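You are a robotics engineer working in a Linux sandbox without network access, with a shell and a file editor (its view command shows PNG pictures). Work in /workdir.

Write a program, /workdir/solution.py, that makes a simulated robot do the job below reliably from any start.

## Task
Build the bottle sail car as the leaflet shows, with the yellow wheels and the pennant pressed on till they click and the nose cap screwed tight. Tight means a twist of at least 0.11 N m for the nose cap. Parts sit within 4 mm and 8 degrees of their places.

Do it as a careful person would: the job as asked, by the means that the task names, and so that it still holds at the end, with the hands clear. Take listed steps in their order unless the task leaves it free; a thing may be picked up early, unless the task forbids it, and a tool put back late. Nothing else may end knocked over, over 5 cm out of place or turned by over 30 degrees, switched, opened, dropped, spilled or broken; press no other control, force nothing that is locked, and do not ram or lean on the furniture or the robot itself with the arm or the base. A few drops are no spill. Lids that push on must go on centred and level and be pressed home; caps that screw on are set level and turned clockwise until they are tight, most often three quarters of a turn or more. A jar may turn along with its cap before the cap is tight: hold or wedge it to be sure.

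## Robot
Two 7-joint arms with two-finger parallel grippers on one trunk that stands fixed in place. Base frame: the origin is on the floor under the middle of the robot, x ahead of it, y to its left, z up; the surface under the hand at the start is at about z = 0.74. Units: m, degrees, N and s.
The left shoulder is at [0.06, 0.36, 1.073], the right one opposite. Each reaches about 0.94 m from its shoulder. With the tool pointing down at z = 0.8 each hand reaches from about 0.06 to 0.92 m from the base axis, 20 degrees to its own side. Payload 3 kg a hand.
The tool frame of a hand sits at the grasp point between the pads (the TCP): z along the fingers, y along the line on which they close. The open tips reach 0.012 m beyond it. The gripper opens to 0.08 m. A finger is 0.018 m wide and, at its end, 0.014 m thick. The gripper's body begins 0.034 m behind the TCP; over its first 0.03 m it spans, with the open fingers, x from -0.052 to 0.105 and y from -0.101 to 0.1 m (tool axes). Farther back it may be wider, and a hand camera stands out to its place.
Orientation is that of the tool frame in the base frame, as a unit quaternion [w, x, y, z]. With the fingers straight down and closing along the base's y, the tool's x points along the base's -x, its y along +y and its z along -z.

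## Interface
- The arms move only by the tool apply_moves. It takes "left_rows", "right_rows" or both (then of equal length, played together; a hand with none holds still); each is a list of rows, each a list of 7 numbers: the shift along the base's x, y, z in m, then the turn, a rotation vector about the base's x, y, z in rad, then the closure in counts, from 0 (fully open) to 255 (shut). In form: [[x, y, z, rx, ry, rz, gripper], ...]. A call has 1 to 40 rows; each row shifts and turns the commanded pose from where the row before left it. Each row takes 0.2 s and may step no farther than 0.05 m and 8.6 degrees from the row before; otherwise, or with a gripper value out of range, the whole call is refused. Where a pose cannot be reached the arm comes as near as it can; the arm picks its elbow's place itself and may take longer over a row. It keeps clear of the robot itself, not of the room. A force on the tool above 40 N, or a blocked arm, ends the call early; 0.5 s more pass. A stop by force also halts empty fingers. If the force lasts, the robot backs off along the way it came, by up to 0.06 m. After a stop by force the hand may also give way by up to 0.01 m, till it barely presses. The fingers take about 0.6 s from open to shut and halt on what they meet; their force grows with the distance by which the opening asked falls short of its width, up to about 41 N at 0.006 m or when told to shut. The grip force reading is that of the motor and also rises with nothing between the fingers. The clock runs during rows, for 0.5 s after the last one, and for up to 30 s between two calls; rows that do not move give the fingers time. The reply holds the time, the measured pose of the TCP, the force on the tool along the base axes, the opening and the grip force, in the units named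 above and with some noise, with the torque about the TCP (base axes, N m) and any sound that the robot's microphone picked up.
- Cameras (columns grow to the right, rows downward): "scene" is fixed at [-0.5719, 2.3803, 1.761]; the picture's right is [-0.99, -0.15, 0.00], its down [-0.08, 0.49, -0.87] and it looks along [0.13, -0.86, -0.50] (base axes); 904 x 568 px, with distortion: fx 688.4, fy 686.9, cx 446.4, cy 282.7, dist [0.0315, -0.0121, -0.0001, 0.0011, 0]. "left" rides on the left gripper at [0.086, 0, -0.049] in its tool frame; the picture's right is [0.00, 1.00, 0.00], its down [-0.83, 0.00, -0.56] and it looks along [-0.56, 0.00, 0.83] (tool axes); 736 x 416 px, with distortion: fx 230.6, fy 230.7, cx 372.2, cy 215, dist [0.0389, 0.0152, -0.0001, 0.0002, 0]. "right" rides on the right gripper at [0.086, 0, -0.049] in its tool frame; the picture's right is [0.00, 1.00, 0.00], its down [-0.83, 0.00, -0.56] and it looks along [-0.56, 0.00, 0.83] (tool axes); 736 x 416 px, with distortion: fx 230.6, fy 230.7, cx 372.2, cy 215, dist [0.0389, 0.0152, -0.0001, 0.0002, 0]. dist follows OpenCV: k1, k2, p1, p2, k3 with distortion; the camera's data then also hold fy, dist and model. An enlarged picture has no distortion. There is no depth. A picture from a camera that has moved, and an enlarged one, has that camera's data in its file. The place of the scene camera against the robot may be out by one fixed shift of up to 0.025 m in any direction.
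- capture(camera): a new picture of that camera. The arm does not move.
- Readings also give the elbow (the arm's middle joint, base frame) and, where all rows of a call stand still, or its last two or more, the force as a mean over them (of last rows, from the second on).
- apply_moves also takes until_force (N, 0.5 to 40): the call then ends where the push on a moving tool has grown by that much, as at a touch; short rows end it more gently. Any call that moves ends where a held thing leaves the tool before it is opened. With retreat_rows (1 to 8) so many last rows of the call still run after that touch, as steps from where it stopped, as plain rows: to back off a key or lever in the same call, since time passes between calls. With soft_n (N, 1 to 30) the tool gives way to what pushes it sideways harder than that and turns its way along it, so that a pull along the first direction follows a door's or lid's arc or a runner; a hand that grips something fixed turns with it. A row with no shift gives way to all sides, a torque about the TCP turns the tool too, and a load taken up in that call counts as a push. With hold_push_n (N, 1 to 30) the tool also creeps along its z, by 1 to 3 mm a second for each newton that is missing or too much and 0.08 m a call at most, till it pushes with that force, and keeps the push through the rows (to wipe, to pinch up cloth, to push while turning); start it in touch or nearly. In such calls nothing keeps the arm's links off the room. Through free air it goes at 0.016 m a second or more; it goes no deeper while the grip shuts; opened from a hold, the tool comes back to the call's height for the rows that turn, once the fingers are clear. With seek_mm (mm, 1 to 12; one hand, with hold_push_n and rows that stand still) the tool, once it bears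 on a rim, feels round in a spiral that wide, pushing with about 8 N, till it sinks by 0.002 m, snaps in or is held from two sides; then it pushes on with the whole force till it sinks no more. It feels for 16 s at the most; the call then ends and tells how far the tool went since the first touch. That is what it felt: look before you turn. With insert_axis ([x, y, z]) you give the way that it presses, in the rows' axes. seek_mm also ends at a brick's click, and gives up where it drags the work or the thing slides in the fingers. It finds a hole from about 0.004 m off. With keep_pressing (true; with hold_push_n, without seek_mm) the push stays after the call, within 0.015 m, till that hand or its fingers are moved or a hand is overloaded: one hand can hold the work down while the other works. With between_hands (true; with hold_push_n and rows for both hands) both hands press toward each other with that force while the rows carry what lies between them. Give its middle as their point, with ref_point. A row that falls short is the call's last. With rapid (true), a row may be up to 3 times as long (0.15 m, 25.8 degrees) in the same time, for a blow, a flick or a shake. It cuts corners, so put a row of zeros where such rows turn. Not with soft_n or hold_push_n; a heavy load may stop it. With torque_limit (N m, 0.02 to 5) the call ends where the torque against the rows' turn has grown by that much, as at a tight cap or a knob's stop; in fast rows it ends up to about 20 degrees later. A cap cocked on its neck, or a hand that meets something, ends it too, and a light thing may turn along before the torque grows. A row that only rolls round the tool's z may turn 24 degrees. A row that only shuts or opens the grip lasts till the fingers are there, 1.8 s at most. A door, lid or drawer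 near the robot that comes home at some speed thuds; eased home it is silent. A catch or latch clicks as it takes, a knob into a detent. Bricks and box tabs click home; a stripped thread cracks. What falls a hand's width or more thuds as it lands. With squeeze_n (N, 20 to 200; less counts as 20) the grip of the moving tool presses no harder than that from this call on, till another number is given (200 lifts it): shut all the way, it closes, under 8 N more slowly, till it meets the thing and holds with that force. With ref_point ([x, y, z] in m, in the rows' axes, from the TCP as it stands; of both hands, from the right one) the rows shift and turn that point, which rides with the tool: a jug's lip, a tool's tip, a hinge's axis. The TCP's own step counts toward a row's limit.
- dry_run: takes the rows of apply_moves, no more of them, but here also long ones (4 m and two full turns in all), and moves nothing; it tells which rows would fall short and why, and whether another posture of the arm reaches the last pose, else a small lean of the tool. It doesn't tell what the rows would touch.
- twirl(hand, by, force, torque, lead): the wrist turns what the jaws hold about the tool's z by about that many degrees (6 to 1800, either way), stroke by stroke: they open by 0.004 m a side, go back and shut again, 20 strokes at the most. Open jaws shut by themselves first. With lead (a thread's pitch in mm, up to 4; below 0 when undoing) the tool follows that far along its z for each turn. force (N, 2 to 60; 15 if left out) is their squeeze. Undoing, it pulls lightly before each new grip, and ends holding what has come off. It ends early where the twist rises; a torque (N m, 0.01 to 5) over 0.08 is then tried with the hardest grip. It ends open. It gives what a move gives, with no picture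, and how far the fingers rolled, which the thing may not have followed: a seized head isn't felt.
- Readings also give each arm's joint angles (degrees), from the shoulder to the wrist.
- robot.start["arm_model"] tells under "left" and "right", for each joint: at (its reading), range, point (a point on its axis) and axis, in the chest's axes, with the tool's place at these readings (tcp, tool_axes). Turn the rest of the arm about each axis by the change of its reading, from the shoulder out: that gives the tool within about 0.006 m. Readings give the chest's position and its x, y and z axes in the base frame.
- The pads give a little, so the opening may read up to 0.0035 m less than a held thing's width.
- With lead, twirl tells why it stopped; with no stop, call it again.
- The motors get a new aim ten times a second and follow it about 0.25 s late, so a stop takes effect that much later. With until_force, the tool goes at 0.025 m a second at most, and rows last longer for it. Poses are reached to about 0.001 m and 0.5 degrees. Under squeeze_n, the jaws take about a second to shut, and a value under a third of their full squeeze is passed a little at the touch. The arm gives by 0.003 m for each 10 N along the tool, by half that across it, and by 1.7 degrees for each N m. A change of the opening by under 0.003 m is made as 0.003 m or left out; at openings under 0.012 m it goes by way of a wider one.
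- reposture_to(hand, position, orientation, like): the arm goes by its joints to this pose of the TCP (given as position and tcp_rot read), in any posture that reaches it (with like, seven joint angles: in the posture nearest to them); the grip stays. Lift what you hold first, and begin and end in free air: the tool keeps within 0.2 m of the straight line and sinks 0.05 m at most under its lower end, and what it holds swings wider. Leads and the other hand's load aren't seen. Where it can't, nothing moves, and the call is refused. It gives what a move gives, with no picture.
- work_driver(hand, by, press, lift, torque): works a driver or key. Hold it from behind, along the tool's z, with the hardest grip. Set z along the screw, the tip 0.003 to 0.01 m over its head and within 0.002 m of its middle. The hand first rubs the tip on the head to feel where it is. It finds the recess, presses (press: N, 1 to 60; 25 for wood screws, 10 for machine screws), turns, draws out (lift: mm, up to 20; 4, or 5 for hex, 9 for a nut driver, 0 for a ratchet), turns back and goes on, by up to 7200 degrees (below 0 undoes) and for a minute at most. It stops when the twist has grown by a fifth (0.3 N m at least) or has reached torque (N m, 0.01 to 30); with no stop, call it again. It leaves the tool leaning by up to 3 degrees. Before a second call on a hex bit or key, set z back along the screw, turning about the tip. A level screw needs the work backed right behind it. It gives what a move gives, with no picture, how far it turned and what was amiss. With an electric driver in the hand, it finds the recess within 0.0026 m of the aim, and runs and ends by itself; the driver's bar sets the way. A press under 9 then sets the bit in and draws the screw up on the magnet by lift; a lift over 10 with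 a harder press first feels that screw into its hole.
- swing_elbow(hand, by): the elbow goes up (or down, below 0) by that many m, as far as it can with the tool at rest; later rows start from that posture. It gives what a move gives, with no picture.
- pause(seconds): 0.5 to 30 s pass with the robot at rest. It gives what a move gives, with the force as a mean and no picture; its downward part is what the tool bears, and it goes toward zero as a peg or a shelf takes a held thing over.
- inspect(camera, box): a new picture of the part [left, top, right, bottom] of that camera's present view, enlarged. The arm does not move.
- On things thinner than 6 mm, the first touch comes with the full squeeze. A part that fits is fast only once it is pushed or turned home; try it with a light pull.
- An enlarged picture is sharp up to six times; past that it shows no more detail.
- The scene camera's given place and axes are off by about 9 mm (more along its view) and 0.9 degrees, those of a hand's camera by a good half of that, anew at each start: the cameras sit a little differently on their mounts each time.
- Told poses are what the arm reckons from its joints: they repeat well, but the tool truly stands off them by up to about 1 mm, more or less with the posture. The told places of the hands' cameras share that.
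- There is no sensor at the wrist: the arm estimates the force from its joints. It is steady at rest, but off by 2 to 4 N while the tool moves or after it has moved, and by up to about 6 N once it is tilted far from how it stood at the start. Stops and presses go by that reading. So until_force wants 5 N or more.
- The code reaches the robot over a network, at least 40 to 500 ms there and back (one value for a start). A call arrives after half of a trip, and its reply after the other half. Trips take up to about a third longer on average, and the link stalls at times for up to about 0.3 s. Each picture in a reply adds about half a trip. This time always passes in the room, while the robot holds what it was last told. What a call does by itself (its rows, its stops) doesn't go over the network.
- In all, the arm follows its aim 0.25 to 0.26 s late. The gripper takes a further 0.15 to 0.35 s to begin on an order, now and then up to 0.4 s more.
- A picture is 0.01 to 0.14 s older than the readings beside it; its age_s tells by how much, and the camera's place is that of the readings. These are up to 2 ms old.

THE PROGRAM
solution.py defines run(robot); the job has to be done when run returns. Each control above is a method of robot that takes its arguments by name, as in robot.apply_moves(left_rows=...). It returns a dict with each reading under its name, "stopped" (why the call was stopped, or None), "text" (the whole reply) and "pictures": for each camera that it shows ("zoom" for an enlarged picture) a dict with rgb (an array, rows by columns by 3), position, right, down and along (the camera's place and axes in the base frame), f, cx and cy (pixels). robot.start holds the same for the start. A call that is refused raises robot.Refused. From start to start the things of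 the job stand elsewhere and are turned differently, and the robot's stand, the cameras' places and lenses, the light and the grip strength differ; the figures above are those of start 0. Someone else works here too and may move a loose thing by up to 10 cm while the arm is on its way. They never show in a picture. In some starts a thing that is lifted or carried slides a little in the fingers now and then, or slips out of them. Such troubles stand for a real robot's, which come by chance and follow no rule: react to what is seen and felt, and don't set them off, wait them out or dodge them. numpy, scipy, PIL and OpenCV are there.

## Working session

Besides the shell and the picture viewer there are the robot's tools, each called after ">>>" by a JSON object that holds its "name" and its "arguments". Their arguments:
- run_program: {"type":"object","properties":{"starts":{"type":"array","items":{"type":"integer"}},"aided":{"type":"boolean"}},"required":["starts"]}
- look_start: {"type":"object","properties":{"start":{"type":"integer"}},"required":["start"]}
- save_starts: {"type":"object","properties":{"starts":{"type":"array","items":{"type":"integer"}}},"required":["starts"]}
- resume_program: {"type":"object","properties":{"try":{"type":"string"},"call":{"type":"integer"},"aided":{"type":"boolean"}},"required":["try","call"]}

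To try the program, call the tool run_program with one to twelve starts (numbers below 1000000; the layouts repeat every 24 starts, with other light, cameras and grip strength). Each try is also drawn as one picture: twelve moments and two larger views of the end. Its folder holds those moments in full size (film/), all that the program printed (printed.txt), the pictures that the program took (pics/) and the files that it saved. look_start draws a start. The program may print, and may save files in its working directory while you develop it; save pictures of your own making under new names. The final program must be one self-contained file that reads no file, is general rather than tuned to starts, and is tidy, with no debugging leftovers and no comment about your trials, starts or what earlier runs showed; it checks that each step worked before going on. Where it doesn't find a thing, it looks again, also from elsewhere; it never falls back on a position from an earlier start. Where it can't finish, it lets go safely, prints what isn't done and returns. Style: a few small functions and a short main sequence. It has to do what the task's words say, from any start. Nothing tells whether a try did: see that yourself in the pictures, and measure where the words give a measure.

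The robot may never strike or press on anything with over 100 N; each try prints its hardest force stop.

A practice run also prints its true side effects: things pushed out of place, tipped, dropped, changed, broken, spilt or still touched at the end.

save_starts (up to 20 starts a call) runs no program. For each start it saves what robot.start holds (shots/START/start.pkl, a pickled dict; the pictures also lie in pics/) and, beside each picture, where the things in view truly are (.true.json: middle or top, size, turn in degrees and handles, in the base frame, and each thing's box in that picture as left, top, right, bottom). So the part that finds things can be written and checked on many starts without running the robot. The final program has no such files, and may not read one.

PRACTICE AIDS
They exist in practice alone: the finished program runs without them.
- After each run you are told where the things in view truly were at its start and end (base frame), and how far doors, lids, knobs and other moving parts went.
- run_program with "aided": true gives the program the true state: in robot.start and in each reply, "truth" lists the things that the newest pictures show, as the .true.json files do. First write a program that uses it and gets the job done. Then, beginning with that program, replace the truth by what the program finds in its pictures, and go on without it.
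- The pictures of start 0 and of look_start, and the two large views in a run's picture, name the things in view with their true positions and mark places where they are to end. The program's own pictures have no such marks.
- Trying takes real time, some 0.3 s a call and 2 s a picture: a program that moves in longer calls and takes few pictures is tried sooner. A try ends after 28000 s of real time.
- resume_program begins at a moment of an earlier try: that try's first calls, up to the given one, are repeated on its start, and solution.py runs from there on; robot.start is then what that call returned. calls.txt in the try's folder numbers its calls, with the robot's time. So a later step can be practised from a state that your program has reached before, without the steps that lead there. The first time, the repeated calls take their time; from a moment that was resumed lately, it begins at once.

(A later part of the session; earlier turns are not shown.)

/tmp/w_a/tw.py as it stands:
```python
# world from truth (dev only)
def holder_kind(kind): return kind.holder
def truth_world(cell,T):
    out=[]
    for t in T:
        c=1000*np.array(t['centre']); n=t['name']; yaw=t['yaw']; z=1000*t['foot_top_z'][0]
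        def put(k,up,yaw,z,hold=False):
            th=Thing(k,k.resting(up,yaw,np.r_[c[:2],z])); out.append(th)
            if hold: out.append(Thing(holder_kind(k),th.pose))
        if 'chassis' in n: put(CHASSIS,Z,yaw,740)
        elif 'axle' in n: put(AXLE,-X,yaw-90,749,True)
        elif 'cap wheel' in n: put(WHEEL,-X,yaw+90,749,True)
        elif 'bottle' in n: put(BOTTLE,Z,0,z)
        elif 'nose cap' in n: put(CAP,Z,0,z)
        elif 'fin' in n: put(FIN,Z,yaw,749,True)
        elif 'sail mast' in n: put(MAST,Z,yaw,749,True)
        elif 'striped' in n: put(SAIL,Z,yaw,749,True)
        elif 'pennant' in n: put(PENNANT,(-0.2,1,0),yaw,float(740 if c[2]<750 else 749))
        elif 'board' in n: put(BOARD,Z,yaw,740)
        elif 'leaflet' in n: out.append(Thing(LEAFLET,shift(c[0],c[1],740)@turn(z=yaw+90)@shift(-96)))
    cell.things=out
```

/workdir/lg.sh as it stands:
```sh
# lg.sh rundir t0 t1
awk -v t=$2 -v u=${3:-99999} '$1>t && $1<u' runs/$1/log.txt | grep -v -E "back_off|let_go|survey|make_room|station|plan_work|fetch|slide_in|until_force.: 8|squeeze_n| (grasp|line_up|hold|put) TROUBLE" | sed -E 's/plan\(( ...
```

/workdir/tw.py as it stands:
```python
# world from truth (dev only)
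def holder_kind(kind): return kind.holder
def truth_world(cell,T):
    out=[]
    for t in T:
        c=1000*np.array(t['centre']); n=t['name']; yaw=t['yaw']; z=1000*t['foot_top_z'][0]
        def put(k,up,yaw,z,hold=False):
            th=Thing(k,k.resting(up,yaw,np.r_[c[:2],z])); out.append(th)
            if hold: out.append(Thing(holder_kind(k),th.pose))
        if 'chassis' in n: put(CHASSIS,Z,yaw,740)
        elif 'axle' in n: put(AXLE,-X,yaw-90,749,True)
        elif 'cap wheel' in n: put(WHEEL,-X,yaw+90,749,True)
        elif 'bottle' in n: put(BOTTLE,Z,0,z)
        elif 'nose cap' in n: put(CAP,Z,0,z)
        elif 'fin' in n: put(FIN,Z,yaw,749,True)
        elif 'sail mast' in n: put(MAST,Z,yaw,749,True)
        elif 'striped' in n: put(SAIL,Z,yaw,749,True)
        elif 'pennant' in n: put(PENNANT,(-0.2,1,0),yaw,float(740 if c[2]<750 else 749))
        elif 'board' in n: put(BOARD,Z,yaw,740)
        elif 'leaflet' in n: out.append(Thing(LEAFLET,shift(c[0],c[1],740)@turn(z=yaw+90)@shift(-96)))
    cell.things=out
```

```bash
cd /workdir; grep -E "SWING|swing from" runs/027*/log.txt | cut -c10-220 | head -16; grep -E "idle|long pauses|screw|open|shut|cap at|cap stands|push" runs/027_start126/log.txt | cut -c1-420 | sed -E 's/ +/ /g' | cut -c1-400
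```

```text
start125/log.txt: 203.1 swing from [-16.2  55.9  45.8  76.   16.4  59.3 -97.9] [746.8 -52.8 954. ]
start125/log.txt: 204.4 SWING {'hand': 'right', 'by': 0.025175616865550636} [  -5.2   49.5   28.3   75.    33.3   63.4 -105.5] sag 5 [746.5 -52.4 954.1] t: 204.4 | left_position: [0.44, 0.3801, 1.0796] | left_tc
start125/log.txt: 316.7 swing from [  -3.9   49.9   28.3   78.7  -45.3   37.6 -136.8] [ 829.8 -132.6  916.5]
start125/log.txt: 317.9 SWING {'hand': 'right', 'by': 0.014674132199784253} [   5.6   46.9   14.8   80.1  -31.    33.3 -143.4] sag 5 [ 829.7 -132.5  916.3] t: 317.9 | left_position: [0.44, 0.3802, 1.0802] | left
start125/log.txt: 359.9 swing from [  -6.    50.7   31.3   78.8  -48.4   38.4 -135.5] [ 829.1 -132.6  916.8]
start125/log.txt: 361.2 SWING {'hand': 'right', 'by': 0.018017849829469013} [   5.7   46.6   14.6   80.5  -30.7   32.9 -143.5] sag 5 [ 828.9 -132.2  917. ] t: 361.2 | left_position: [0.44, 0.3803, 1.0802] | left
 122.1 push 1.5 out 11.9 off 0.2 F 0.2 [ 0. 0.2 -0.2] [ 0.7 1.2 -0.7]
 123.2 push 3.0 out 10.6 off 0.6 F 0.1 [-0.3 0.1 0.1] [ 0.7 1.2 -0.6]
 124.4 push 4.5 out 9.1 off 0.3 F 0.5 [0. 0.5 0.7] [ 0.7 1.3 -0.6]
 125.6 push 6.0 out 7.0 off 0.3 F 0.5 [-0.1 0.5 0.6] [ 0.7 1.3 -0.6]
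 126.8 push 7.5 out 6.1 off 0.6 F 0.8 [-0.8 0.9 0.3] [ 1.1 1.2 -0.8]
 127.9 push 9.0 out 5.3 off 0.5 F 3.0 [0.8 3. 0.4] [ 0.3 -0.9 -1. ]
 129.2 push 10.5 out 4.9 off 0.5 F 4.5 [1.4 4.4 0.1] [-0.3 -2.5 -0.8]
 129.2 cap stands (np.float64(5.734789505047941), np.float64(0.7583143570693136))
 141.0 idle 0.051 0.008 0.156 0.006 -2.767 0.094 4.994 0.094
 153.8 long pauses [0.045, 0.034, 0.045, 0.054, 0.045] t: 153.8 | left_position: [0.6683, 0.1443, 0.7947] | left_tcp_rot: [0.512, 0.625, -0.518, 0.282] | left_ft_force: [0.8, 4.9, -0.5] | left_mean force: [0.78, 4.97, -0.4] | left_torque: [-0.06, 0.14, 0.24] | left_width: 0.0315 | left_grasp_force: 28.9 | left_joint angles: [9.9, 53.9, -8.2, 91.1, 78.6, 83.4, 56.2] | left_elbow: [0.361, 0.3189, 1.
 157.2 screw 0 4 4.0 twist 0.129 own 0.001 F -0.2 0.7 z 23.5 
 160.5 screw 0 8 8.1 twist 0.207 own 0.001 F 0.4 0.1 z 23.3 
 163.8 screw 0 12 12.2 twist 0.109 own 0.122 F 0.5 0.4 z 23.2 
 167.0 screw 0 16 15.9 twist 0.151 own 0.039 F 0.5 0.2 z 23.2 
 170.3 screw 0 20 20.1 twist 0.379 own 0.070 F 0.5 0.8 z 23.2 
 173.6 screw 0 24 24.2 twist 0.316 own -0.031 F 0.4 0.8 z 22.9 
 176.9 screw 0 28 28.0 twist 0.259 own -0.017 F 0.5 0.5 z 23.0 
 180.2 screw 0 32 32.1 twist 0.247 own 0.013 F 0.3 -0.4 z 23.1 
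 183.5 screw 0 36 35.9 twist 0.152 own 0.053 F -0.4 1.2 z 23.4 
 186.8 screw 0 40 40.3 twist 0.080 own 0.042 F 0.2 1.2 z 23.0 
 191.1 open 0.169 0.055 -3.909 4.929
 197.1 shut 0.168 -0.005 -2.343 3.578
 200.4 screw 1 4 3.5 twist 0.194 own 0.016 F -4.1 5.0 z 23.6 
 203.7 screw 1 8 7.7 twist 0.188 own 0.015 F -3.6 4.1 z 23.5 
 207.2 screw 1 12 12.0 twist 0.266 own 0.005 F -3.6 2.6 z 23.5 
 210.5 screw 1 16 15.5 twist 0.270 own -0.020 F -4.2 3.9 z 23.6 
 213.8 screw 1 20 19.8 twist 0.193 own 0.057 F -3.5 3.2 z 23.4 
 217.1 screw 1 24 23.8 twist 0.224 own -0.039 F -3.4 3.6 z 23.5 
 220.4 screw 1 28 27.4 twist 0.031 own 0.009 F -2.6 4.1 z 23.3 
 223.7 screw 1 32 31.8 twist -0.050 own 0.096 F -3.1 3.3 z 23.5 
 227.2 screw 1 36 35.8 twist -0.062 own -0.020 F -4.2 5.7 z 23.4 stopped in row 3 (left hand): the torque grew by the amount asked; the commanded pose is n 
 230.5 screw 1 40 39.9 twist -0.009 own -0.046 F -4.4 5.8 z 23.4 
 234.8 open -0.013 -0.051 -4.449 5.848
 240.8 shut 0.138 0.076 -4.27 4.692
 244.1 screw 2 4 3.8 twist 0.131 own -0.036 F -3.8 4.0 z 23.5 
 247.4 screw 2 8 7.9 twist 0.167 own 0.071 F -4.5 4.0 z 23.6 
 250.7 screw 2 12 11.9 twist 0.160 own 0.011 F -4.4 3.8 z 23.4 
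 255.0 open 0.17 0.003 -4.8 4.191
 257.6 cap at [ -0.4 -0. 119.3 0.1 -0.6 -19.6]
```

```bash
cd /workdir; ./lg.sh 027_start125 0 400 | cut -c1-200 | grep -v "stands\|SWING\|swing"; 
```

```text
 6.9 grasp plan(right w3 [ 680. -285. 787.] z[-0. -0. -1.]) fin
 19.1 fit#1 fin 0.91/79 d=[ 2. -0.9 -0.3 -0.1 -0.4 0.8]
 25.0 fit#2 fin 0.93/69 d=[ 0.3 1. 0. 2.5 -0.2 -0.5]
 29.4 DROP fin
 29.4 TROUBLE slipped on purpose
 29.4 recover 
 34.4 SAVED fin t=34.40
 39.0 recognise#3 yellow [ 680. -231. 780.] -> ('fin', [688.0, -226.0, 774.0], [0.01, -0.02, 1.0], -94, '') 2.6s
 39.0 grasp plan(right w3 [ 688. -235. 787.] z[-0. -0. -1.]) fin
 52.8 fit#4 fin 0.96/102 d=[ 0.1 -3.4 1.9 -0.8 0.1 1.5]
 59.0 fit#5 fin 0.94/64 d=[ 0.1 2.9 -0.8 2.7 -0.3 -0.3]
 59.0 line_up plan(right w3 [ 688. -235. 787.] z[-0. -0. -1.]) fin 
 69.1 fit#6 fin 0.89/133 d=[ 0. 1.4 -1.7 -2.1 -0.6 0.4] chassis 0.95/134 d=[ 0.3 0.3 -0.2 0. -0.1 0.1]
 72.5 fit#7 fin 0.90/143 d=[-0.4 0.4 -0.4 -0.1 0. 0. ] chassis 0.95/137 d=[-0.2 0.2 -0.5 0. -0. -0. ]
 76.8 r 9 {'until_force': 6} [749.2 -61.2 801. ] w2.5 F [-0.8 -0.7 0.9] 
 76.8 fit#8 fin 0.89/110 d=[-0.1 0. -0.2 -0.9 0.2 -0.5] chassis 0.96/149 d=[-0. 0.1 0.4 0. 0. 0.1]
 79.4 r 2 {'until_force': 7.0} [749. -60.8 796.6] w2.5 F [-0.5 -0.1 1.2] 
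 79.4 fit#9 fin 0.96/103 d=[-0.1 0.1 0.1 1. -0.3 0.6] chassis 0.96/149 d=[-0.5 1. -0.2 -0. -0. 0. ]
 83.9 SAVED mast t=83.90
 95.0 grasp plan(right w7.6 [ 809. -300. 909.] z[ 0. -0. -1.]) mast
 111.6 fit#10 mast 0.96/24 d=[-0. 0. -0.1 0.2 0.5 -1. ]
 118.2 fit#11 mast 1.00/18 d=[-1.1 0.9 -0.7 0.4 0.8 -0.1]
 122.9 DROP mast
 122.9 TROUBLE slipped on purpose
 122.9 recover 
 127.7 SAVED mast t=127.70
 134.2 recognise#12 red [820. 776. 780.] -> None 0.5s
 134.2 recognise#13 red [808. 748. 780.] -> None 0.5s
 134.2 recognise#14 red [722. 756. 780.] -> None 0.5s
 134.2 recognise#15 red [745. 755. 780.] -> None 0.6s
 134.2 recognise#16 red [ 747. -313. 780.] -> None 7.9s
 134.2 recognise#17 red [ 746. -264. 780.] -> ('mast', [765.0, -330.0, 755.0], [-1.0, 0.01, -0.09], 63, 'vague') 6.4s
 134.2 study mast
 166.2 recognise#18 red [ 775. -308. 757.] -> ('mast', [766.0, -330.0, 753.0], [-0.98, 0.19, -0.09], 1, 'vague') 6.7s
 166.2 grasp plan(right w7.6 [ 750. -364. 759.] z[ 0.3 0.6 -0.7]) mast
 188.8 fit#19 mast 0.87/15 d=[ 0.4 1.4 -1.2 -0.1 -0. 0. ]
 194.9 fit#20 mast 0.76/17 d=[-0.6 0.7 -0.1 0.1 -0.6 0.5]
 194.9 line_up plan(right w7.6 [ 750. -364. 759.] z[ 0.3 0.6 -0.7]) mast 
 211.6 fit#21 mast 0.88/287 d=[ 0.4 -1.8 2. -0.2 0.2 -0.4] chassis 0.90/89 d=[-0.2 0.3 0.3 -0.2 0.4 0. ]
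 215.2 fit#22 mast 0.85/299 d=[ 0.3 0.2 -1.1 0.2 0. -0.2] chassis 0.97/95 d=[ 0. 0.4 -0.5 0.1 0.1 -0. ]
 219.1 r 9 {'until_force': 6} [737.5 -13.3 899.5] w6.8 F [-0.1 -3.3 -0.1] 
 219.1 fit#23 mast 0.87/276 d=[ 0.1 -0. 0. -0.1 -0. -0.4] chassis 0.94/105 d=[-0.2 0.3 0.2 0.1 0. 0. ]
 222.6 r 5 {'until_force': 7.0} [737.3 -12.4 880.6] w6.8 F [ 2. -4.2 1.6] stopped in row 5 (right hand): the force on the tool changed by as much as was asked; the comman
 222.6 fit#24 mast 0.87/254 d=[-0.5 -0.6 0.2 -0.1 0.2 -0.3] chassis 0.91/113 d=[-0.3 0.5 0.2 0.1 0. -0. ]
 226.9 SAVED sail t=226.90
 237.4 grasp plan(right w13 [ 799. -154. 829.] z[-0. 0. -1.]) sail
 248.7 fit#25 sail 0.72/89 d=[ 1.8 1. -1.3 0.2 -0.1 0.1]
 255.4 fit#26 sail 0.78/82 d=[ 0.5 0.5 0.6 0.2 -0. 1. ]
 260.1 DROP sail
 260.1 TROUBLE slipped on purpose
 260.1 recover 
 264.7 SAVED sail t=264.70
 270.2 recognise#27 pink [ 757. -155. 780.] -> ('sail', [781.0, -139.0, 794.0], [-0.06, 0.02, 1.0], -91, '') 4.9s
 270.2 grasp plan(right w13 [ 781. -111. 829.] z[ 0. 0.1 -1. ]) sail
 286.7 fit#28 sail 0.72/80 d=[ 2.9 1.8 -1.4 -0. -0.2 0.1]
 291.5 TROUBLE the jaws did not get round the sail
 291.5 recover 
 296.5 SAVED sail t=296.50
 302.1 study sail
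 319.6 recognise#29 pink [ 785. -133. 779.] -> ('sail', [784.0, -137.0, 792.0], [-0.07, 0.03, 1.0], -91, '') 2.8s
 319.6 grasp plan(right w13 [ 784. -110. 828.] z[ 0. 0.4 -0.9]) sail
 329.9 fit#30 sail 0.65/86 d=[-0.2 0.4 0.2 -0.1 0.1 0.3]
 334.5 TROUBLE the jaws did not get round the sail
 334.5 recover 
 339.9 SAVED sail t=339.90
 345.3 study sail
 362.8 recognise#31 pink [ 785. -132. 779.] -> ('sail', [785.0, -137.0, 792.0], [-0.06, 0.03, 1.0], -91, '') 3.6s
 362.8 grasp plan(right w13 [ 784. -110. 828.] z[ 0. 0.6 -0.8]) sail
 379.6 fit#32 sail 0.88/232 d=[-0. 0.6 0.4 0.1 0.1 -0.2]
 384.1 TROUBLE the jaws did not get round the sail
 384.1 recover 
 389.3 SAVED pennant t=389.30
 395.0 grasp plan(right w16 [ 629. -110. 766.] z[ 0.1 0.2 -1. ]) pennant
```

```bash
cd /workdir; ./lg.sh 027_start128 40 400 | cut -c1-200 | grep -v "stands\|SWING\|swing"; 
```

```text
 43.9 fit#3 bottle 0.83/76 d=[-0.4 0.3 -0.3 -0.4 0.1 -0.3]
 47.3 l 8 {'until_force': 7} [577.6 630.6 869.4] w25.4 F [-0.3 0. -1.2] 
 50.2 fit#4 bottle 0.74/78 d=[ 1.2 1.6 0.6 -0.1 0.3 0.2]
 50.2 plan_regrip chassis [ ] []
 50.2 -> plan(left w22 [726. 74. 773.] z[-0. -0. -1.])
 50.2 grasp plan(left w22 [726. 74. 773.] z[-0. -0. -1.]) chassis
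 63.5 fit#5 chassis 1.00/84 d=[-1.4 0.9 0.7 0.1 0.1 -0.1]
 70.3 fit#6 chassis 0.94/32 d=[-0.7 -0.2 0.3 -0.1 0.2 -0.2]
 70.3 put plan(left w22 [726. 74. 773.] z[-0. -0. -1.]) chassis
 77.1 fit#7 chassis 0.97/31 d=[-0.9 -1.2 -0.3 -0.1 0.1 0.2]
 80.5 l 8 {'until_force': 7} [631.4 135.3 773.9] w21.8 F [-0.7 0.2 0. ] 
 83.4 fit#8 chassis 0.99/85 d=[-0. -0.3 0.5 -0.1 -0.1 0.1]
 83.4 grasp plan(right w64 [690. 105. 781.] z[-0. 0.6 -0.8]) chassis
 98.9 fit#9 chassis 0.90/173 d=[ 0.4 -0.5 -1.3 -0.5 0.1 0. ]
 106.1 fit#10 chassis 0.99/140 d=[ 0. 0.2 0.4 0.4 0.1 -0.1]
 110.4 grasp plan(left w42 [591. 429. 769.] z[ 0.5 -0.1 -0.9]) axle
 120.1 fit#11 axle 0.80/60 d=[ 0.1 0.7 0.2 0. 0.3 -0.1]
 128.0 fit#12 axle 0.85/75 d=[ 0.3 -0.8 1.4 0.5 1.2 -0. ]
 133.4 DROP axle
 133.4 TROUBLE slipped on purpose
 133.4 recover 
 137.5 lower right
 140.2 r 14 {'until_force': 6} [630.2 131.2 780.5] w63.4 F [-3.4 0.5 0.9] stopped in row 9 (right hand): the force on the tool changed by as much as was asked; the comman
 144.5 SAVED front_axle t=144.50
 159.2 recognise#13 teal [597. 184. 780.] -> ('chassis', [619.0, 161.0, 761.0], [0.0, -0.0, 1.0], -180, '') 4.3s
 159.2 recognise#14 red [586. 379. 780.] -> ('axle', [628.0, 373.0, 769.0], [-1.0, -0.0, 0.0], 87, '') 3.4s
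 159.2 -> [pose[640. 120. 761.] h165 []]
 159.2 plan_regrip axle [ ] []
 159.2 -> plan(left w42 [607. 502. 769.] z[ 0. -0. -1.])
 159.2 grasp plan(left w42 [607. 502. 769.] z[ 0. -0. -1.]) axle
 185.4 fit#15 axle 0.99/109 d=[-0.3 0.5 0.3 0. 0.5 -0. ]
 192.9 fit#16 axle 0.76/142 d=[-0.2 -0.8 0.4 0.3 0.9 -0.1]
 198.9 DROP axle
 198.9 TROUBLE slipped on purpose
 198.9 recover 
 203.9 SAVED front_axle t=203.90
 208.5 recognise#17 red [1018. 796. 780.] -> ('axle', [1061.0, 778.0, 758.0], [-1.0, 0.09, 0.01], 177, '') 3.0s
 208.5 -> [pose[640. 120. 761.] h165 []]
 208.5 nudge axle
 208.5 plan_nudge axle
 208.5 -> plan(inf)
 208.5 nudge TROUBLE the axle can't be reached
 208.5 TROUBLE the axle can't be reached
 208.5 recover 
 234.9 SAVED front_axle t=234.90
 234.9 -> [pose[640. 120. 761.] h165 []]
 234.9 study axle
 234.9 study TROUBLE the axle can't be made out
 234.9 TROUBLE the axle can't be made out
 234.9 recover 
 246.9 SAVED front_axle t=246.90
 246.9 recognise#18 red [1019. 796. 780.] -> ('axle', [1062.0, 779.0, 758.0], [-1.0, 0.08, 0.0], 178, '') 2.7s
 246.9 -> [pose[640. 120. 761.] h165 []]
 246.9 nudge axle
 246.9 plan_nudge axle
 246.9 -> plan(inf)
 246.9 nudge TROUBLE the axle can't be reached
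 246.9 TROUBLE the axle can't be reached
 246.9 recover 
```

```bash
cd /workdir; awk '($1>286 && $1<292) || ($1>329 && $1<335) || ($1>379 && $1<385)|| ($1>248 && $1<256)' runs/027_start125/log.txt | cut -c1-200; grep -H -B3 -A6 "SLIP" runs/*/log.txt | grep -E "SLIP|recognise|grasp plan|line_up plan" | cut -c1-170 | sed 's/runs.//; s/.log.txt//' | head -40; python - <<'E'
import cv2,numpy as np
a=[cv2.imread(f'runs/027_start125/fit{n:03d}.jpg') for n in (28,30,32,19)]
cv2.imwrite('/tmp/m.png',np.vstack([np.hstack(a[:2]),np.hstack(a[2:])]))
E
```

```text
 248.7   fit#25 (0.9s) sail 0.72/89 d=[ 1.8  1.  -1.3  0.2 -0.1  0.1]
 252.6      r 6 {'until_force': 8} [ 801.3 -153.1  827.7] w31.0 F [-1.6 -2.2  1.9] M [0.38, -0.05, 0.2]  
 253.8      r 1 {'squeeze_n': 200} [ 801.  -152.9  827.4] w12.6 F [-1.6 -2.1  1.7] M [0.55, 0.01, 0.15]  
 255.4   fit#26 (0.6s) sail 0.78/82 d=[ 0.5  0.5  0.6  0.2 -0.   1. ]
 286.7   fit#28 (0.6s) sail 0.72/80 d=[ 2.9  1.8 -1.4 -0.  -0.2  0.1]
 290.3      r 6 {'until_force': 8} [ 783.2 -110.2  827.2] w30.6 F [-1.1 -2.2  0.6] M [0.25, -0.01, 0.27]  
 291.5      r 1 {'squeeze_n': 200} [ 783.1 -110.2  827.5] w7.2 F [-1.2 -2.2  1.1] M [0.24, -0.04, 0.26]  
 291.5 grasp TROUBLE the jaws did not get round the sail
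 291.5 fetch TROUBLE the jaws did not get round the sail
 291.5 TROUBLE the jaws did not get round the sail
 291.5 recover 
 291.5 back_off left
 329.9   fit#30 (0.6s) sail 0.65/86 d=[-0.2  0.4  0.2 -0.1  0.1  0.3]
 333.3      r 5 {'until_force': 8} [ 783.9 -110.1  828.2] w31.7 F [ 0.7 -1.7  3. ] M [0.16, 0.05, 0.31]  
 334.5      r 1 {'squeeze_n': 200} [ 783.9 -110.2  828.4] w7.2 F [ 0.3 -1.6  3.5] M [0.14, 0.03, 0.3]  
 334.5 grasp TROUBLE the jaws did not get round the sail
 334.5 fetch TROUBLE the jaws did not get round the sail
 334.5 TROUBLE the jaws did not get round the sail
 334.5 recover 
 334.5 back_off left
 379.6   fit#32 (0.3s) sail 0.88/232 d=[-0.   0.6  0.4  0.1  0.1 -0.2]
 382.9      r 6 {'until_force': 8} [ 785.1 -108.7  827.7] w31.3 F [ 0.3 -4.4  1.8] M [0.46, 0.03, 0.2]  
 384.1      r 1 {'squeeze_n': 200} [ 784.6 -108.9  827.8] w7.2 F [ 0.4 -4.7  2.7] M [0.49, 0.06, 0.18]  
 384.1 grasp TROUBLE the jaws did not get round the sail
 384.1 fetch TROUBLE the jaws did not get round the sail
 384.1 TROUBLE the jaws did not get round the sail
 384.1 recover 
 384.1 back_off left
 384.9 back_off right
 384.9 let_go right
024_start73- 469.2 line_up plan(right c=0.00 w=7.6 at [ 755. -371.  909.] z[ 0. -0. -1.] x[ 0. -1.  0.] -> [667. -45. 917.] z[ 0.  0. -1.] x[-0.4 -0.9 -0. ])
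024_start73: 473.9 SLIP/REFUSED hest axes: [[1.0, 0.0001, -0.0001], [-0.0001, 1.0, 0.0001], [0.0001, -0.0001, 1.0]] | heard: thud | stopped in row 14 (right 
024_start80: 298.9 SLIP/REFUSED 01, 0.0003, 1.073] | chest axes: [[1.0, 0.0001, 0.0], [-0.0001, 1.0, -0.0001], [0.0, 0.0001, 1.0]] | stopped in row 11 (left 
024_start80- 520.0 line_up plan(right c=0.12 w=13 at [ 705. -118.  830.] z[-0.   0.2 -1. ] x[ 0.2 -1.  -0.2] -> [726.  74. 903.] z[-0.   0.2 -1. ] x[ 0.1 -1.
024_start80: 522.9 SLIP/REFUSED ion: [0.0, 0.0001, 1.073] | chest axes: [[1.0, 0.0, -0.0001], [0.0, 1.0, 0.0], [0.0001, 0.0, 1.0]] | stopped in row 5 (right 
```

View /tmp/m.png

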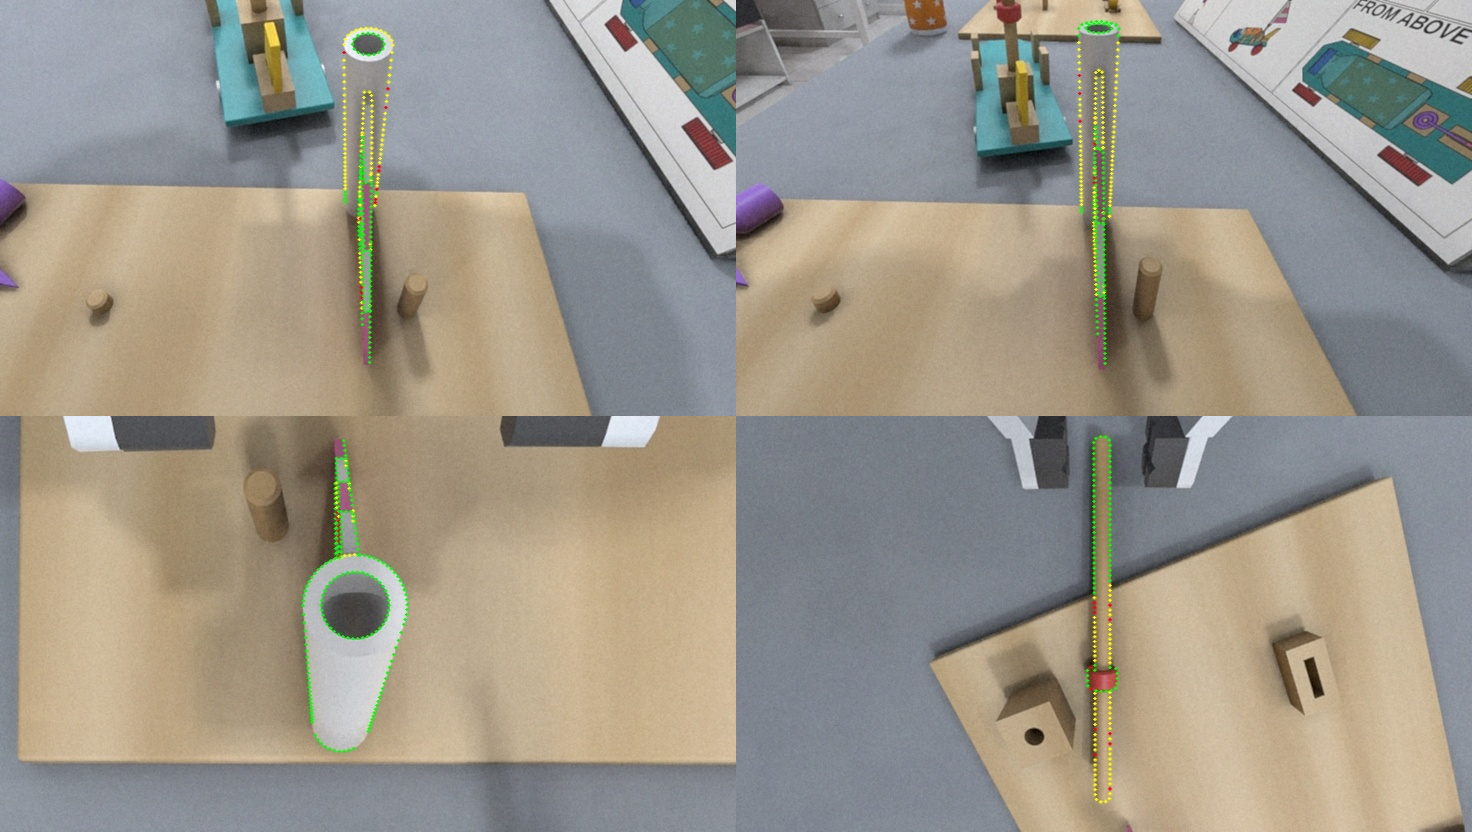

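```bash
cd /workdir; for f in runs/02[0-7]*/log.txt; do awk -v f=$f '/ grasp plan/{k=$NF; z=$0} /squeeze_n/{ match($0,/w[0-9.]+ F/); w=substr($0,RSTART+1,RLENGTH-3); match(z,/w=[0-9.]+/); pw=substr(z,RSTART+2,RLENGTH-2); d=w-pw; if (k=="sail" || d<-1.6 || d>0.5) print substr(f,6,12),$1,k,pw,w}' $f; done | column -c 200; grep -A12 "522.9 SLIP" runs/024_start80/log.txt | cut -c1-200 | tail -8; sed -n '/291.5/p;/290.3/p' runs/027_start125/calls.txt
```

```text
 523.8 back_off right
 523.8 let_go right
 528.3 SAVED sail t=528.30
 528.3 survey 
 533.4   recognise#59 pink right [ 711. -150.  780.] -> ('sail', array([ 732., -134.,  794.]), [-0.05, -0.0, 1.0], -38) 2.8s
 533.4 fetch  sail 
 533.4 grasp plan(left c=0.11 w=13 at [ 709. -117.  829.] z[ 0.2 -0.2 -1. ] x[-0.8  0.6 -0.3] -> [726.  74. 903.] z[ 0.  -0.3 -0.9] x[-0.1  0.9 -0.3]) sail
 551.0   fit#60 (0.3s) sail 0.86/161 d=[-2.2  0.1 -0.6 -0.2 -0.  -2.3]
208 290.3 s apply_moves
209 291.5 s apply_movesbash: column: command not found
```

```bash
cd /workdir; ls; wc -l src/*.py; ls /tmp/w_a/out | tr '\n' ' '; ps aux | grep t9.py | grep -v grep | wc -l
```

```text
at.sh
dbg.py
dev.py
devlib.py
e10.py
e11.py
e12.py
e13.py
e14.py
e15.py
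e16.py
e17.py
e4.py
e5.py
e6.py
e7.py
e8.py
e9.py
ed.py
fake.py
fakeall.sh
lg.sh
lib.py
meas.py
mk.py
mke.sh
mont.py
old
pics
rec.py
replay.py
runs
shots
solution.py
src
start0
sv.py
t1.py
t2.py
t3.py
t4.py
t5.py
t6.py
t7.py
t8.py
t9.py
tpost.py
trec.py
truths.py
tw.py
   149 src/a_geometry.py
   163 src/b_parts.py
   231 src/c_vision.py
   242 src/d_arms.py
   469 src/e_planning.py
    69 src/f_measuring.py
   220 src/g_finding.py
   189 src/h_handling.py
   258 src/i_assembly.py
    73 src/j_main.py
  2063 total
0.txt 1.txt 10.txt 11.txt 12.txt 13.txt 14.txt 15.txt 16.txt 17.txt 18.txt 19.txt 2.txt 20.txt 21.txt 22.txt 23.txt 3.txt 4.txt 5.txt 6.txt 7.txt 8.txt 9.txt 0
```

```bash
cd /workdir; cat src/a_geometry.py src/b_parts.py
```

```text
"""Builds the bottle sail car of the leaflet with two arms.

Lengths are in mm and angles in degrees; a pose is a 4 x 4 matrix. Every part has a
model made of convex solids. The models are fitted to the hand cameras' pictures to
find the parts, and they are what the arms keep clear of.
"""
import collections
import functools
import itertools

import cv2
import numpy as np
from scipy.spatial import ConvexHull, cKDTree
from scipy.spatial.transform import Rotation


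class Trouble(Exception):
    """A step did not go as planned."""


class NoRoom(Trouble):
    """A step can't be done with the car where it is."""


# ---------------------------------------------------------------- poses

def shift(x=0.0, y=0.0, z=0.0):
    pose = np.eye(4)
    pose[:3, 3] = x, y, z
    return pose


def screw(motion):
    """The pose made of a shift (first three numbers) and a rotation vector (last three)."""
    pose = shift(*motion[:3])
    pose[:3, :3] = cv2.Rodrigues(np.radians(np.array(motion[3:], float)))[0]
    return pose


def turn(x=0.0, y=0.0, z=0.0):
    return screw([0, 0, 0, x, y, z])


def inv(pose):
    return np.linalg.inv(pose)


def place_of(pose):
    return pose[..., :3, 3]


def moved(pose, points):
    return np.asarray(points, float) @ pose[:3, :3].T + pose[:3, 3]


def unit(vector):
    return np.asarray(vector, float) / np.linalg.norm(vector)


def step_between(start, end):
    """The shift and the rotation vector, in base axes, that lead from one pose to another."""
    rotation = Rotation.from_matrix(end[:3, :3] @ start[:3, :3].T).as_rotvec(degrees=True)
    return np.r_[place_of(end) - place_of(start), rotation]


def gap_between(start, end):
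    """How far apart two poses are: distance and angle."""
    return np.linalg.norm(step_between(start, end).reshape(2, 3), axis=1)


def stepped(pose, step):
    return shift(*place_of(pose)) @ screw(step) @ shift(*-place_of(pose)) @ pose


def line(start, end, length=45.0, angle=8.0):
    """Evenly spaced poses after start, up to end."""
    count = max(1, int(np.ceil(max(gap_between(start, end) / (length, angle)))))
    return [stepped(start, step_between(start, end) * (i + 1) / count) for i in range(count)]


def swung(pose, axis, direction, pivot=None):
    """The pose turned the shortest way, so that its own axis points along a direction."""
    rotation = Rotation.align_vectors([direction], [pose[:3, :3] @ axis])[0]
    about = shift(*(place_of(pose) if pivot is None else pivot))
    return about @ turn(*rotation.as_rotvec(degrees=True)) @ inv(about) @ pose


def heading(vector):
    return np.degrees(np.arctan2(vector[1], vector[0]))


def angle_between(a, b):
    return np.degrees(np.arccos(np.clip(unit(a) @ unit(b), -1, 1)))


X, Y, Z = np.eye(3)
DOWN = turn(y=180)


# ---------------------------------------------------------------- shapes

class Solid:
    """A convex body of one colour."""

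    def __init__(self, corners, colour=None, pose=np.eye(4)):
        self.corners, self.colour = moved(pose, corners), colour
        self.hull = ConvexHull(self.corners)
        self.planes = np.unique(self.hull.equations.round(5), axis=0)

    def skin(self, spacing):
        """Points spread over the surface."""
        points = []
        for a, b, c in self.corners[self.hull.simplices]:
            n = int(max(np.linalg.norm([b - a, c - a, c - b], axis=1)) / spacing) + 1
            i, j = np.triu_indices(n + 1)
            points.append(a + np.outer(i / n, b - a) + np.outer((j - i) / n, c - a))
        points = np.vstack(points)
        return points[np.unique((points / spacing).round(), axis=0, return_index=True)[1]]

    def distance(self, points):
        """How far the points lie outside (never more than they truly do)."""
        heights = self.planes[:, :3] @ np.reshape(points, (-1, 3)).T + self.planes[:, 3:]
        return heights.max(axis=0).reshape(np.shape(points)[:-1])

    def hides(self, eye, points):
        """Which of the points lie behind this solid, seen from the eye."""
        at_eye = self.planes[:, :3] @ eye + self.planes[:, 3] + 0.2
        slope = (points - eye) @ self.planes[:, :3].T + 1e-9
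        crossing = -at_eye / slope
        enters = np.where(slope < 0, crossing, 0).max(axis=1)
        return enters < np.where(slope > 0, crossing, 1).min(axis=1).clip(max=1)


def box(xs, ys, zs, colour=None, pose=np.eye(4)):
    return Solid(list(itertools.product(xs, ys, zs)), colour, pose)


def slab(outline, zs, colour=None, pose=np.eye(4)):
    return Solid([(x, y, z) for x, y in outline for z in zs], colour, pose)


def lathe(profile, colour=None, pose=np.eye(4), sides=32):
    """A body turned about z from a profile of (radius, z) pairs."""
    angles = np.linspace(0, 2 * np.pi, sides, endpoint=False)
    return Solid([(r * np.cos(a), r * np.sin(a), z) for r, z in profile for a in angles], colour, pose)


def rod(radius, z0, z1, colour=None, pose=np.eye(4), sides=32):
    return lathe([(radius, z0), (radius, z1)], colour, pose, sides)


# ---------------------------------------------------------------- parts

TABLE = 740.0
UPRIGHT = turn(x=90)


class Kind:
    """What is known of a part in advance, in its own frame.

    shape    its solids; colour is the one it is looked for by
    stops    the directions that may point up when it is set down
    falls    those that may point up besides when it has fallen
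    pinches  where it can be gripped: middle, direction of closing, width, cost
    stand    the direction that points up in its holder on a parts board
    holder   the solids of that holder
    spins    whether it is round about its z
    """

    def __init__(self, name, colour, shape, stops, falls=(), pinches=(), stand=None, holder=None, spins=False):
        self.name, self.colour, self.shape = name, colour, shape
        self.stops, self.falls = stops, list(falls)
        self.pinches, self.stand, self.spins = pinches, stand, spins
        self.holder = holder and Kind(name + " holder", None, holder, [])
        self.corners = np.vstack([solid.corners for solid in shape])
        self.spot = np.vstack([solid.corners for solid in shape if solid.colour == colour]).mean(axis=0)
        self.middle = (self.corners.min(axis=0) + self.corners.max(axis=0)) / 2
        self.radius = np.linalg.norm(self.corners - self.middle, axis=1).max()
        self.skin = np.vstack([solid.skin(max(2.5, self.radius / 22)) for solid in shape])

    def resting(self, up, yaw, place):
        """The pose in which it rests with its middle above a place."""
        pose = turn(z=yaw) @ swung(np.eye(4), up, Z)
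        return shift(*(place - np.r_[moved(pose, self.middle)[:2], moved(pose, self.corners)[:, 2].min()])) @ pose


def chassis_shape():
    deck = [(x, side * y) for x, y in ((-100, 15.8), (-84, 27.8), (99.8, 27.8)) for side in (-1, 1)]
    shape = [slab(deck, (5.2, 10), "teal"),
             box((38, 60), (-11, 11), (10, 36.1), "wood"), rod(4, 36.1, 36.2, "dark", shift(49)),
             box((68, 99), (-8, 8), (10, 22.1), "wood"), box((73.3, 93.7), (-2.2, 2.2), (22.1, 22.2), "dark")]
    for x, side in itertools.product((-34, 14), (-1, 1)):
        shape.append(box((x - 7.8, x + 7.8), (22.7 * side, 27.7 * side), (10, 35.8), "wood"))
    return shape + [rod(6.2, -30, 30, "bright", shift(x) @ UPRIGHT, 16) for x in (-66, 66)]


def sail_shape():
    stripes = [slab([(6.4, z), (69 - 0.72 * z, z), (55.3 - 0.72 * z, z + 19), (6.4, z + 19)], (-1, 1), colour, UPRIGHT)
               for z, colour in ((4, "pink"), (23, "white"), (42, "pink"), (61, "white"))]
    return stripes + [rod(6.6, 0, 92, "white"), rod(4.3, 92, 92.1, "dark")]


def lid(radius, height, colour, filling="wood", wall=1.5):
    """A bottle cap, with the edge of its top, and its underside."""
    return [lathe([(radius, 0), (radius, height - 1), (radius - 1, height)], colour),
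            rod(radius - 1, height, height + 0.1, "crease"), rod(radius - wall, -0.1, 0, filling)]


POCKET = [box((15, 21), (-19, 19), (-6, 18))]
CHASSIS = Kind("chassis", "teal", chassis_shape(), [Z], [Y, -Y, -Z],
               [((49, 0, 27), X, 22, 0), ((49, 0, 27), Y, 22, 0.1), ((-34, 0, 27), Y, 56, 0.2), ((14, 0, 27), Y, 56, 0.2),
                ((-10, 25, 28), X, 64, 0.4), ((-10, -25, 28), X, 64, 0.4), ((-10, 0, 7), Y, 56, 1)])
AXLE = Kind("axle", "red", lid(21, 12, "red") + [lathe([(3, 0), (3, -71), (1.8, -72)], "wood", sides=16)],
            [(-1, 0, 0.26), -Z], [], [((0, 0, 6), Y, 42, 0), ((0, 0, -25), Y, 6, 1), ((0, 0, -55), Y, 6, 1.5)],
            stand=-X, holder=POCKET + [box((-2, 21), (-13, 13), (-59, -51))], spins=True)
WHEEL = Kind("yellow wheel", "yellow", lid(21, 12, "yellow") + [rod(3.6, -0.2, 0, "dark")],
             [Z, -Z, -X], [], [((0, 0, 6), Y, 42, 0)], stand=-X, holder=POCKET, spins=True)
BOTTLE = Kind("bottle", "orange",
              [rod(21.6, 8, 87.5, "orange"), lathe([(18, 0), (21.3, 4), (21.7, 8)], "white"),
               lathe([(22, 87.5), (20.8, 93), (12.5, 106)], "white"),
               rod(16.5, 106, 108, "bright"), rod(12.7, 108, 125, "bright")],
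              [Z, -X], [], [((0, 0, 120), Y, 26, 0), ((0, 0, 47), Y, 44, 0.1), ((0, 0, 20), Y, 44, 1), ((0, 0, 75), Y, 44, 1)], spins=True)
CAP = Kind("cap", "blue", lid(16.2, 13, "blue", "dark", 3),
           [Z, -X], [-Z], [((0, 0, 7), Y, 32, 0), ((0, 0, 11), Y, 32, 0.1)], spins=True)
FIN = Kind("fin", "yellow",
           [slab([(-13.3, 0), (16, 0), (30.3, 38), (14.7, 38)], (-1.5, 1.5), "yellow", UPRIGHT),
            box((-9.8, 9.8), (-1.5, 1.5), (-12, 0), "yellow")],
           [Y, -Y], [], [((17, 0, 26), Y, 3, 0), ((0, 0, -11), X, 20, 0.5), ((11, 0, 19), (0.88, 0, -0.47), 25, 1)],
           stand=Z, holder=[box((-17.5, 17.5), (-9, 9), (-12, 0)), box((-126, -112), (-10, 6), (-12, -3))])
MAST = Kind("mast", "red", [rod(3.8, 0, 60, "wood", sides=16), rod(7.3, 59, 66.5, "red"),
                            lathe([(3.8, 65.5), (3.8, 174), (3, 175)], "wood", sides=16)],
            [(-1, 0, 0.03)], [(-1, 0, -0.06)],
            [((0, 0, 160), Y, 7.6, 0), ((0, 0, 90), Y, 7.6, 0.1), ((0, 0, 125), Y, 7.6, 0.3), ((0, 0, 35), Y, 7.6, 1)],
            stand=Z, holder=[rod(17, 0, 26, sides=8)], spins=True)
SAIL = Kind("sail", "pink", sail_shape(), [(-0.09, 1, 0), (-0.09, -1, 0)], [],
            [((0, 0, 80), Y, 13, 0), ((0, 0, 90), X, 13, 0.1), ((0, 0, 45), Y, 13, 1)],
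            stand=Z, holder=[rod(4, 0, 26, sides=8)])
PENNANT = Kind("pennant", "purple",
               [lathe([(8, 0), (8, 15), (5, 18)], "purple"), rod(2, 18, 40, "wood", sides=16),
                slab([(2.3, 23.2), (34, 31.3), (2.3, 39.2)], (-1, 1), "purple", UPRIGHT)],
               [(-0.2, 1, 0), (-0.2, -1, 0), Z], [X],
               [((0, 0, 8), turn(z=angle)[:3, 0], 16, 0) for angle in (-70, -40, -12, 12, 40, 70, 90)]
               + [((0, 0, 20), Z, 40, 2)])
BOARD = Kind("parts board", "wood", [box((-125, 125), (-120, 120), (0, 9), "wood")], [Z])
BOARD.skin = BOARD.skin[(np.abs(BOARD.skin[:, :2]) > (124, 119)).any(axis=1)]  # its top counts as floor
LEAFLET = Kind("leaflet", "paper",
               [slab([(-10, 0), (10, 0), (146, 272), (126, 272)], (-222, 222), "paper", UPRIGHT)], [Z])
KIT = [BOARD, BOARD, CHASSIS, BOTTLE, SAIL, AXLE, AXLE, MAST, FIN, WHEEL, WHEEL, CAP, PENNANT]


def pointing(place, towards, tilt, camera_over=True):
    """A tool pose that leans out of the vertical towards a heading."""
    return shift(*place) @ turn(z=towards) @ turn(y=-tilt) @ DOWN @ turn(z=180 * camera_over)


# A seat is where a part belongs: its pose on a base part, and how far it slides to get there. The tool that
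# brings it and the one that holds the base are given in the chassis' frame: x aft, y to the yellow side, z up.
Seat = collections.namedtuple("Seat", "kind base pose stroke side tool hold", defaults=(None, None, None))
BY_POSTS = pointing((-10, 30, 33), -90, 40)
SEATS = {
    **{f"{end} axle": Seat(AXLE, "chassis", shift(x, -30.5) @ turn(x=90), 72,
                           "left", pointing((x, -42, 5), 90, 35), BY_POSTS)
       for end, x in (("front", -66), ("rear", 66))},
    **{f"{end} wheel": Seat(WHEEL, f"{end} axle", shift(z=-62) @ turn(x=180), 10,
                            "right", pointing((x, 44, 4), -90, 55), pointing((x, -44, 4), 90, 55))
       for end, x in (("rear", 66), ("front", -66))},
    "bottle": Seat(BOTTLE, "chassis", shift(37, 0, 32) @ turn(y=-90), 26),
    "cap": Seat(CAP, "bottle", shift(z=114), 11,
                "left", pointing((-94, 0, 35), 0, 70), pointing((-9, 0, 35), 180, 25, False)),
    "fin": Seat(FIN, "chassis", shift(83.5, 0, 22), 12),
    "mast": Seat(MAST, "chassis", shift(49, 0, 10), 26),
    "sail": Seat(SAIL, "mast", shift(z=66.5), 108.5),
    "pennant": Seat(PENNANT, "mast", shift(z=162), 13)}
AXLES, WHEELS = list(SEATS)[:2], list(SEATS)[2:4]


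class Thing:
    """A part in the room. It may ride on a carrier: a hand or another part."""

    def __init__(self, kind, pose):
        self.kind, self.carrier, self.offset, self.vague = kind, None, pose, False

    @property
    def pose(self):
        return self.offset if self.carrier is None else self.carrier.pose @ self.offset

    @pose.setter
    def pose(self, pose):
        self.offset = pose if self.carrier is None else inv(self.carrier.pose) @ pose

    @property
    def middle(self):
        return moved(self.pose, self.kind.middle)

    @property
    def corners(self):
        return moved(self.pose, self.kind.corners)

    def ride(self, carrier):
        pose = self.pose
        self.carrier = carrier
        self.pose = pose

    def rides(self, carrier):
        return self.carrier is carrier or isinstance(self.carrier, Thing) and self.carrier.rides(carrier)

    @property
    def skin(self):
        return moved(self.pose, self.kind.skin)

    def bodies(self):
        return [(solid, self.pose) for solid in self.kind.shape]
```

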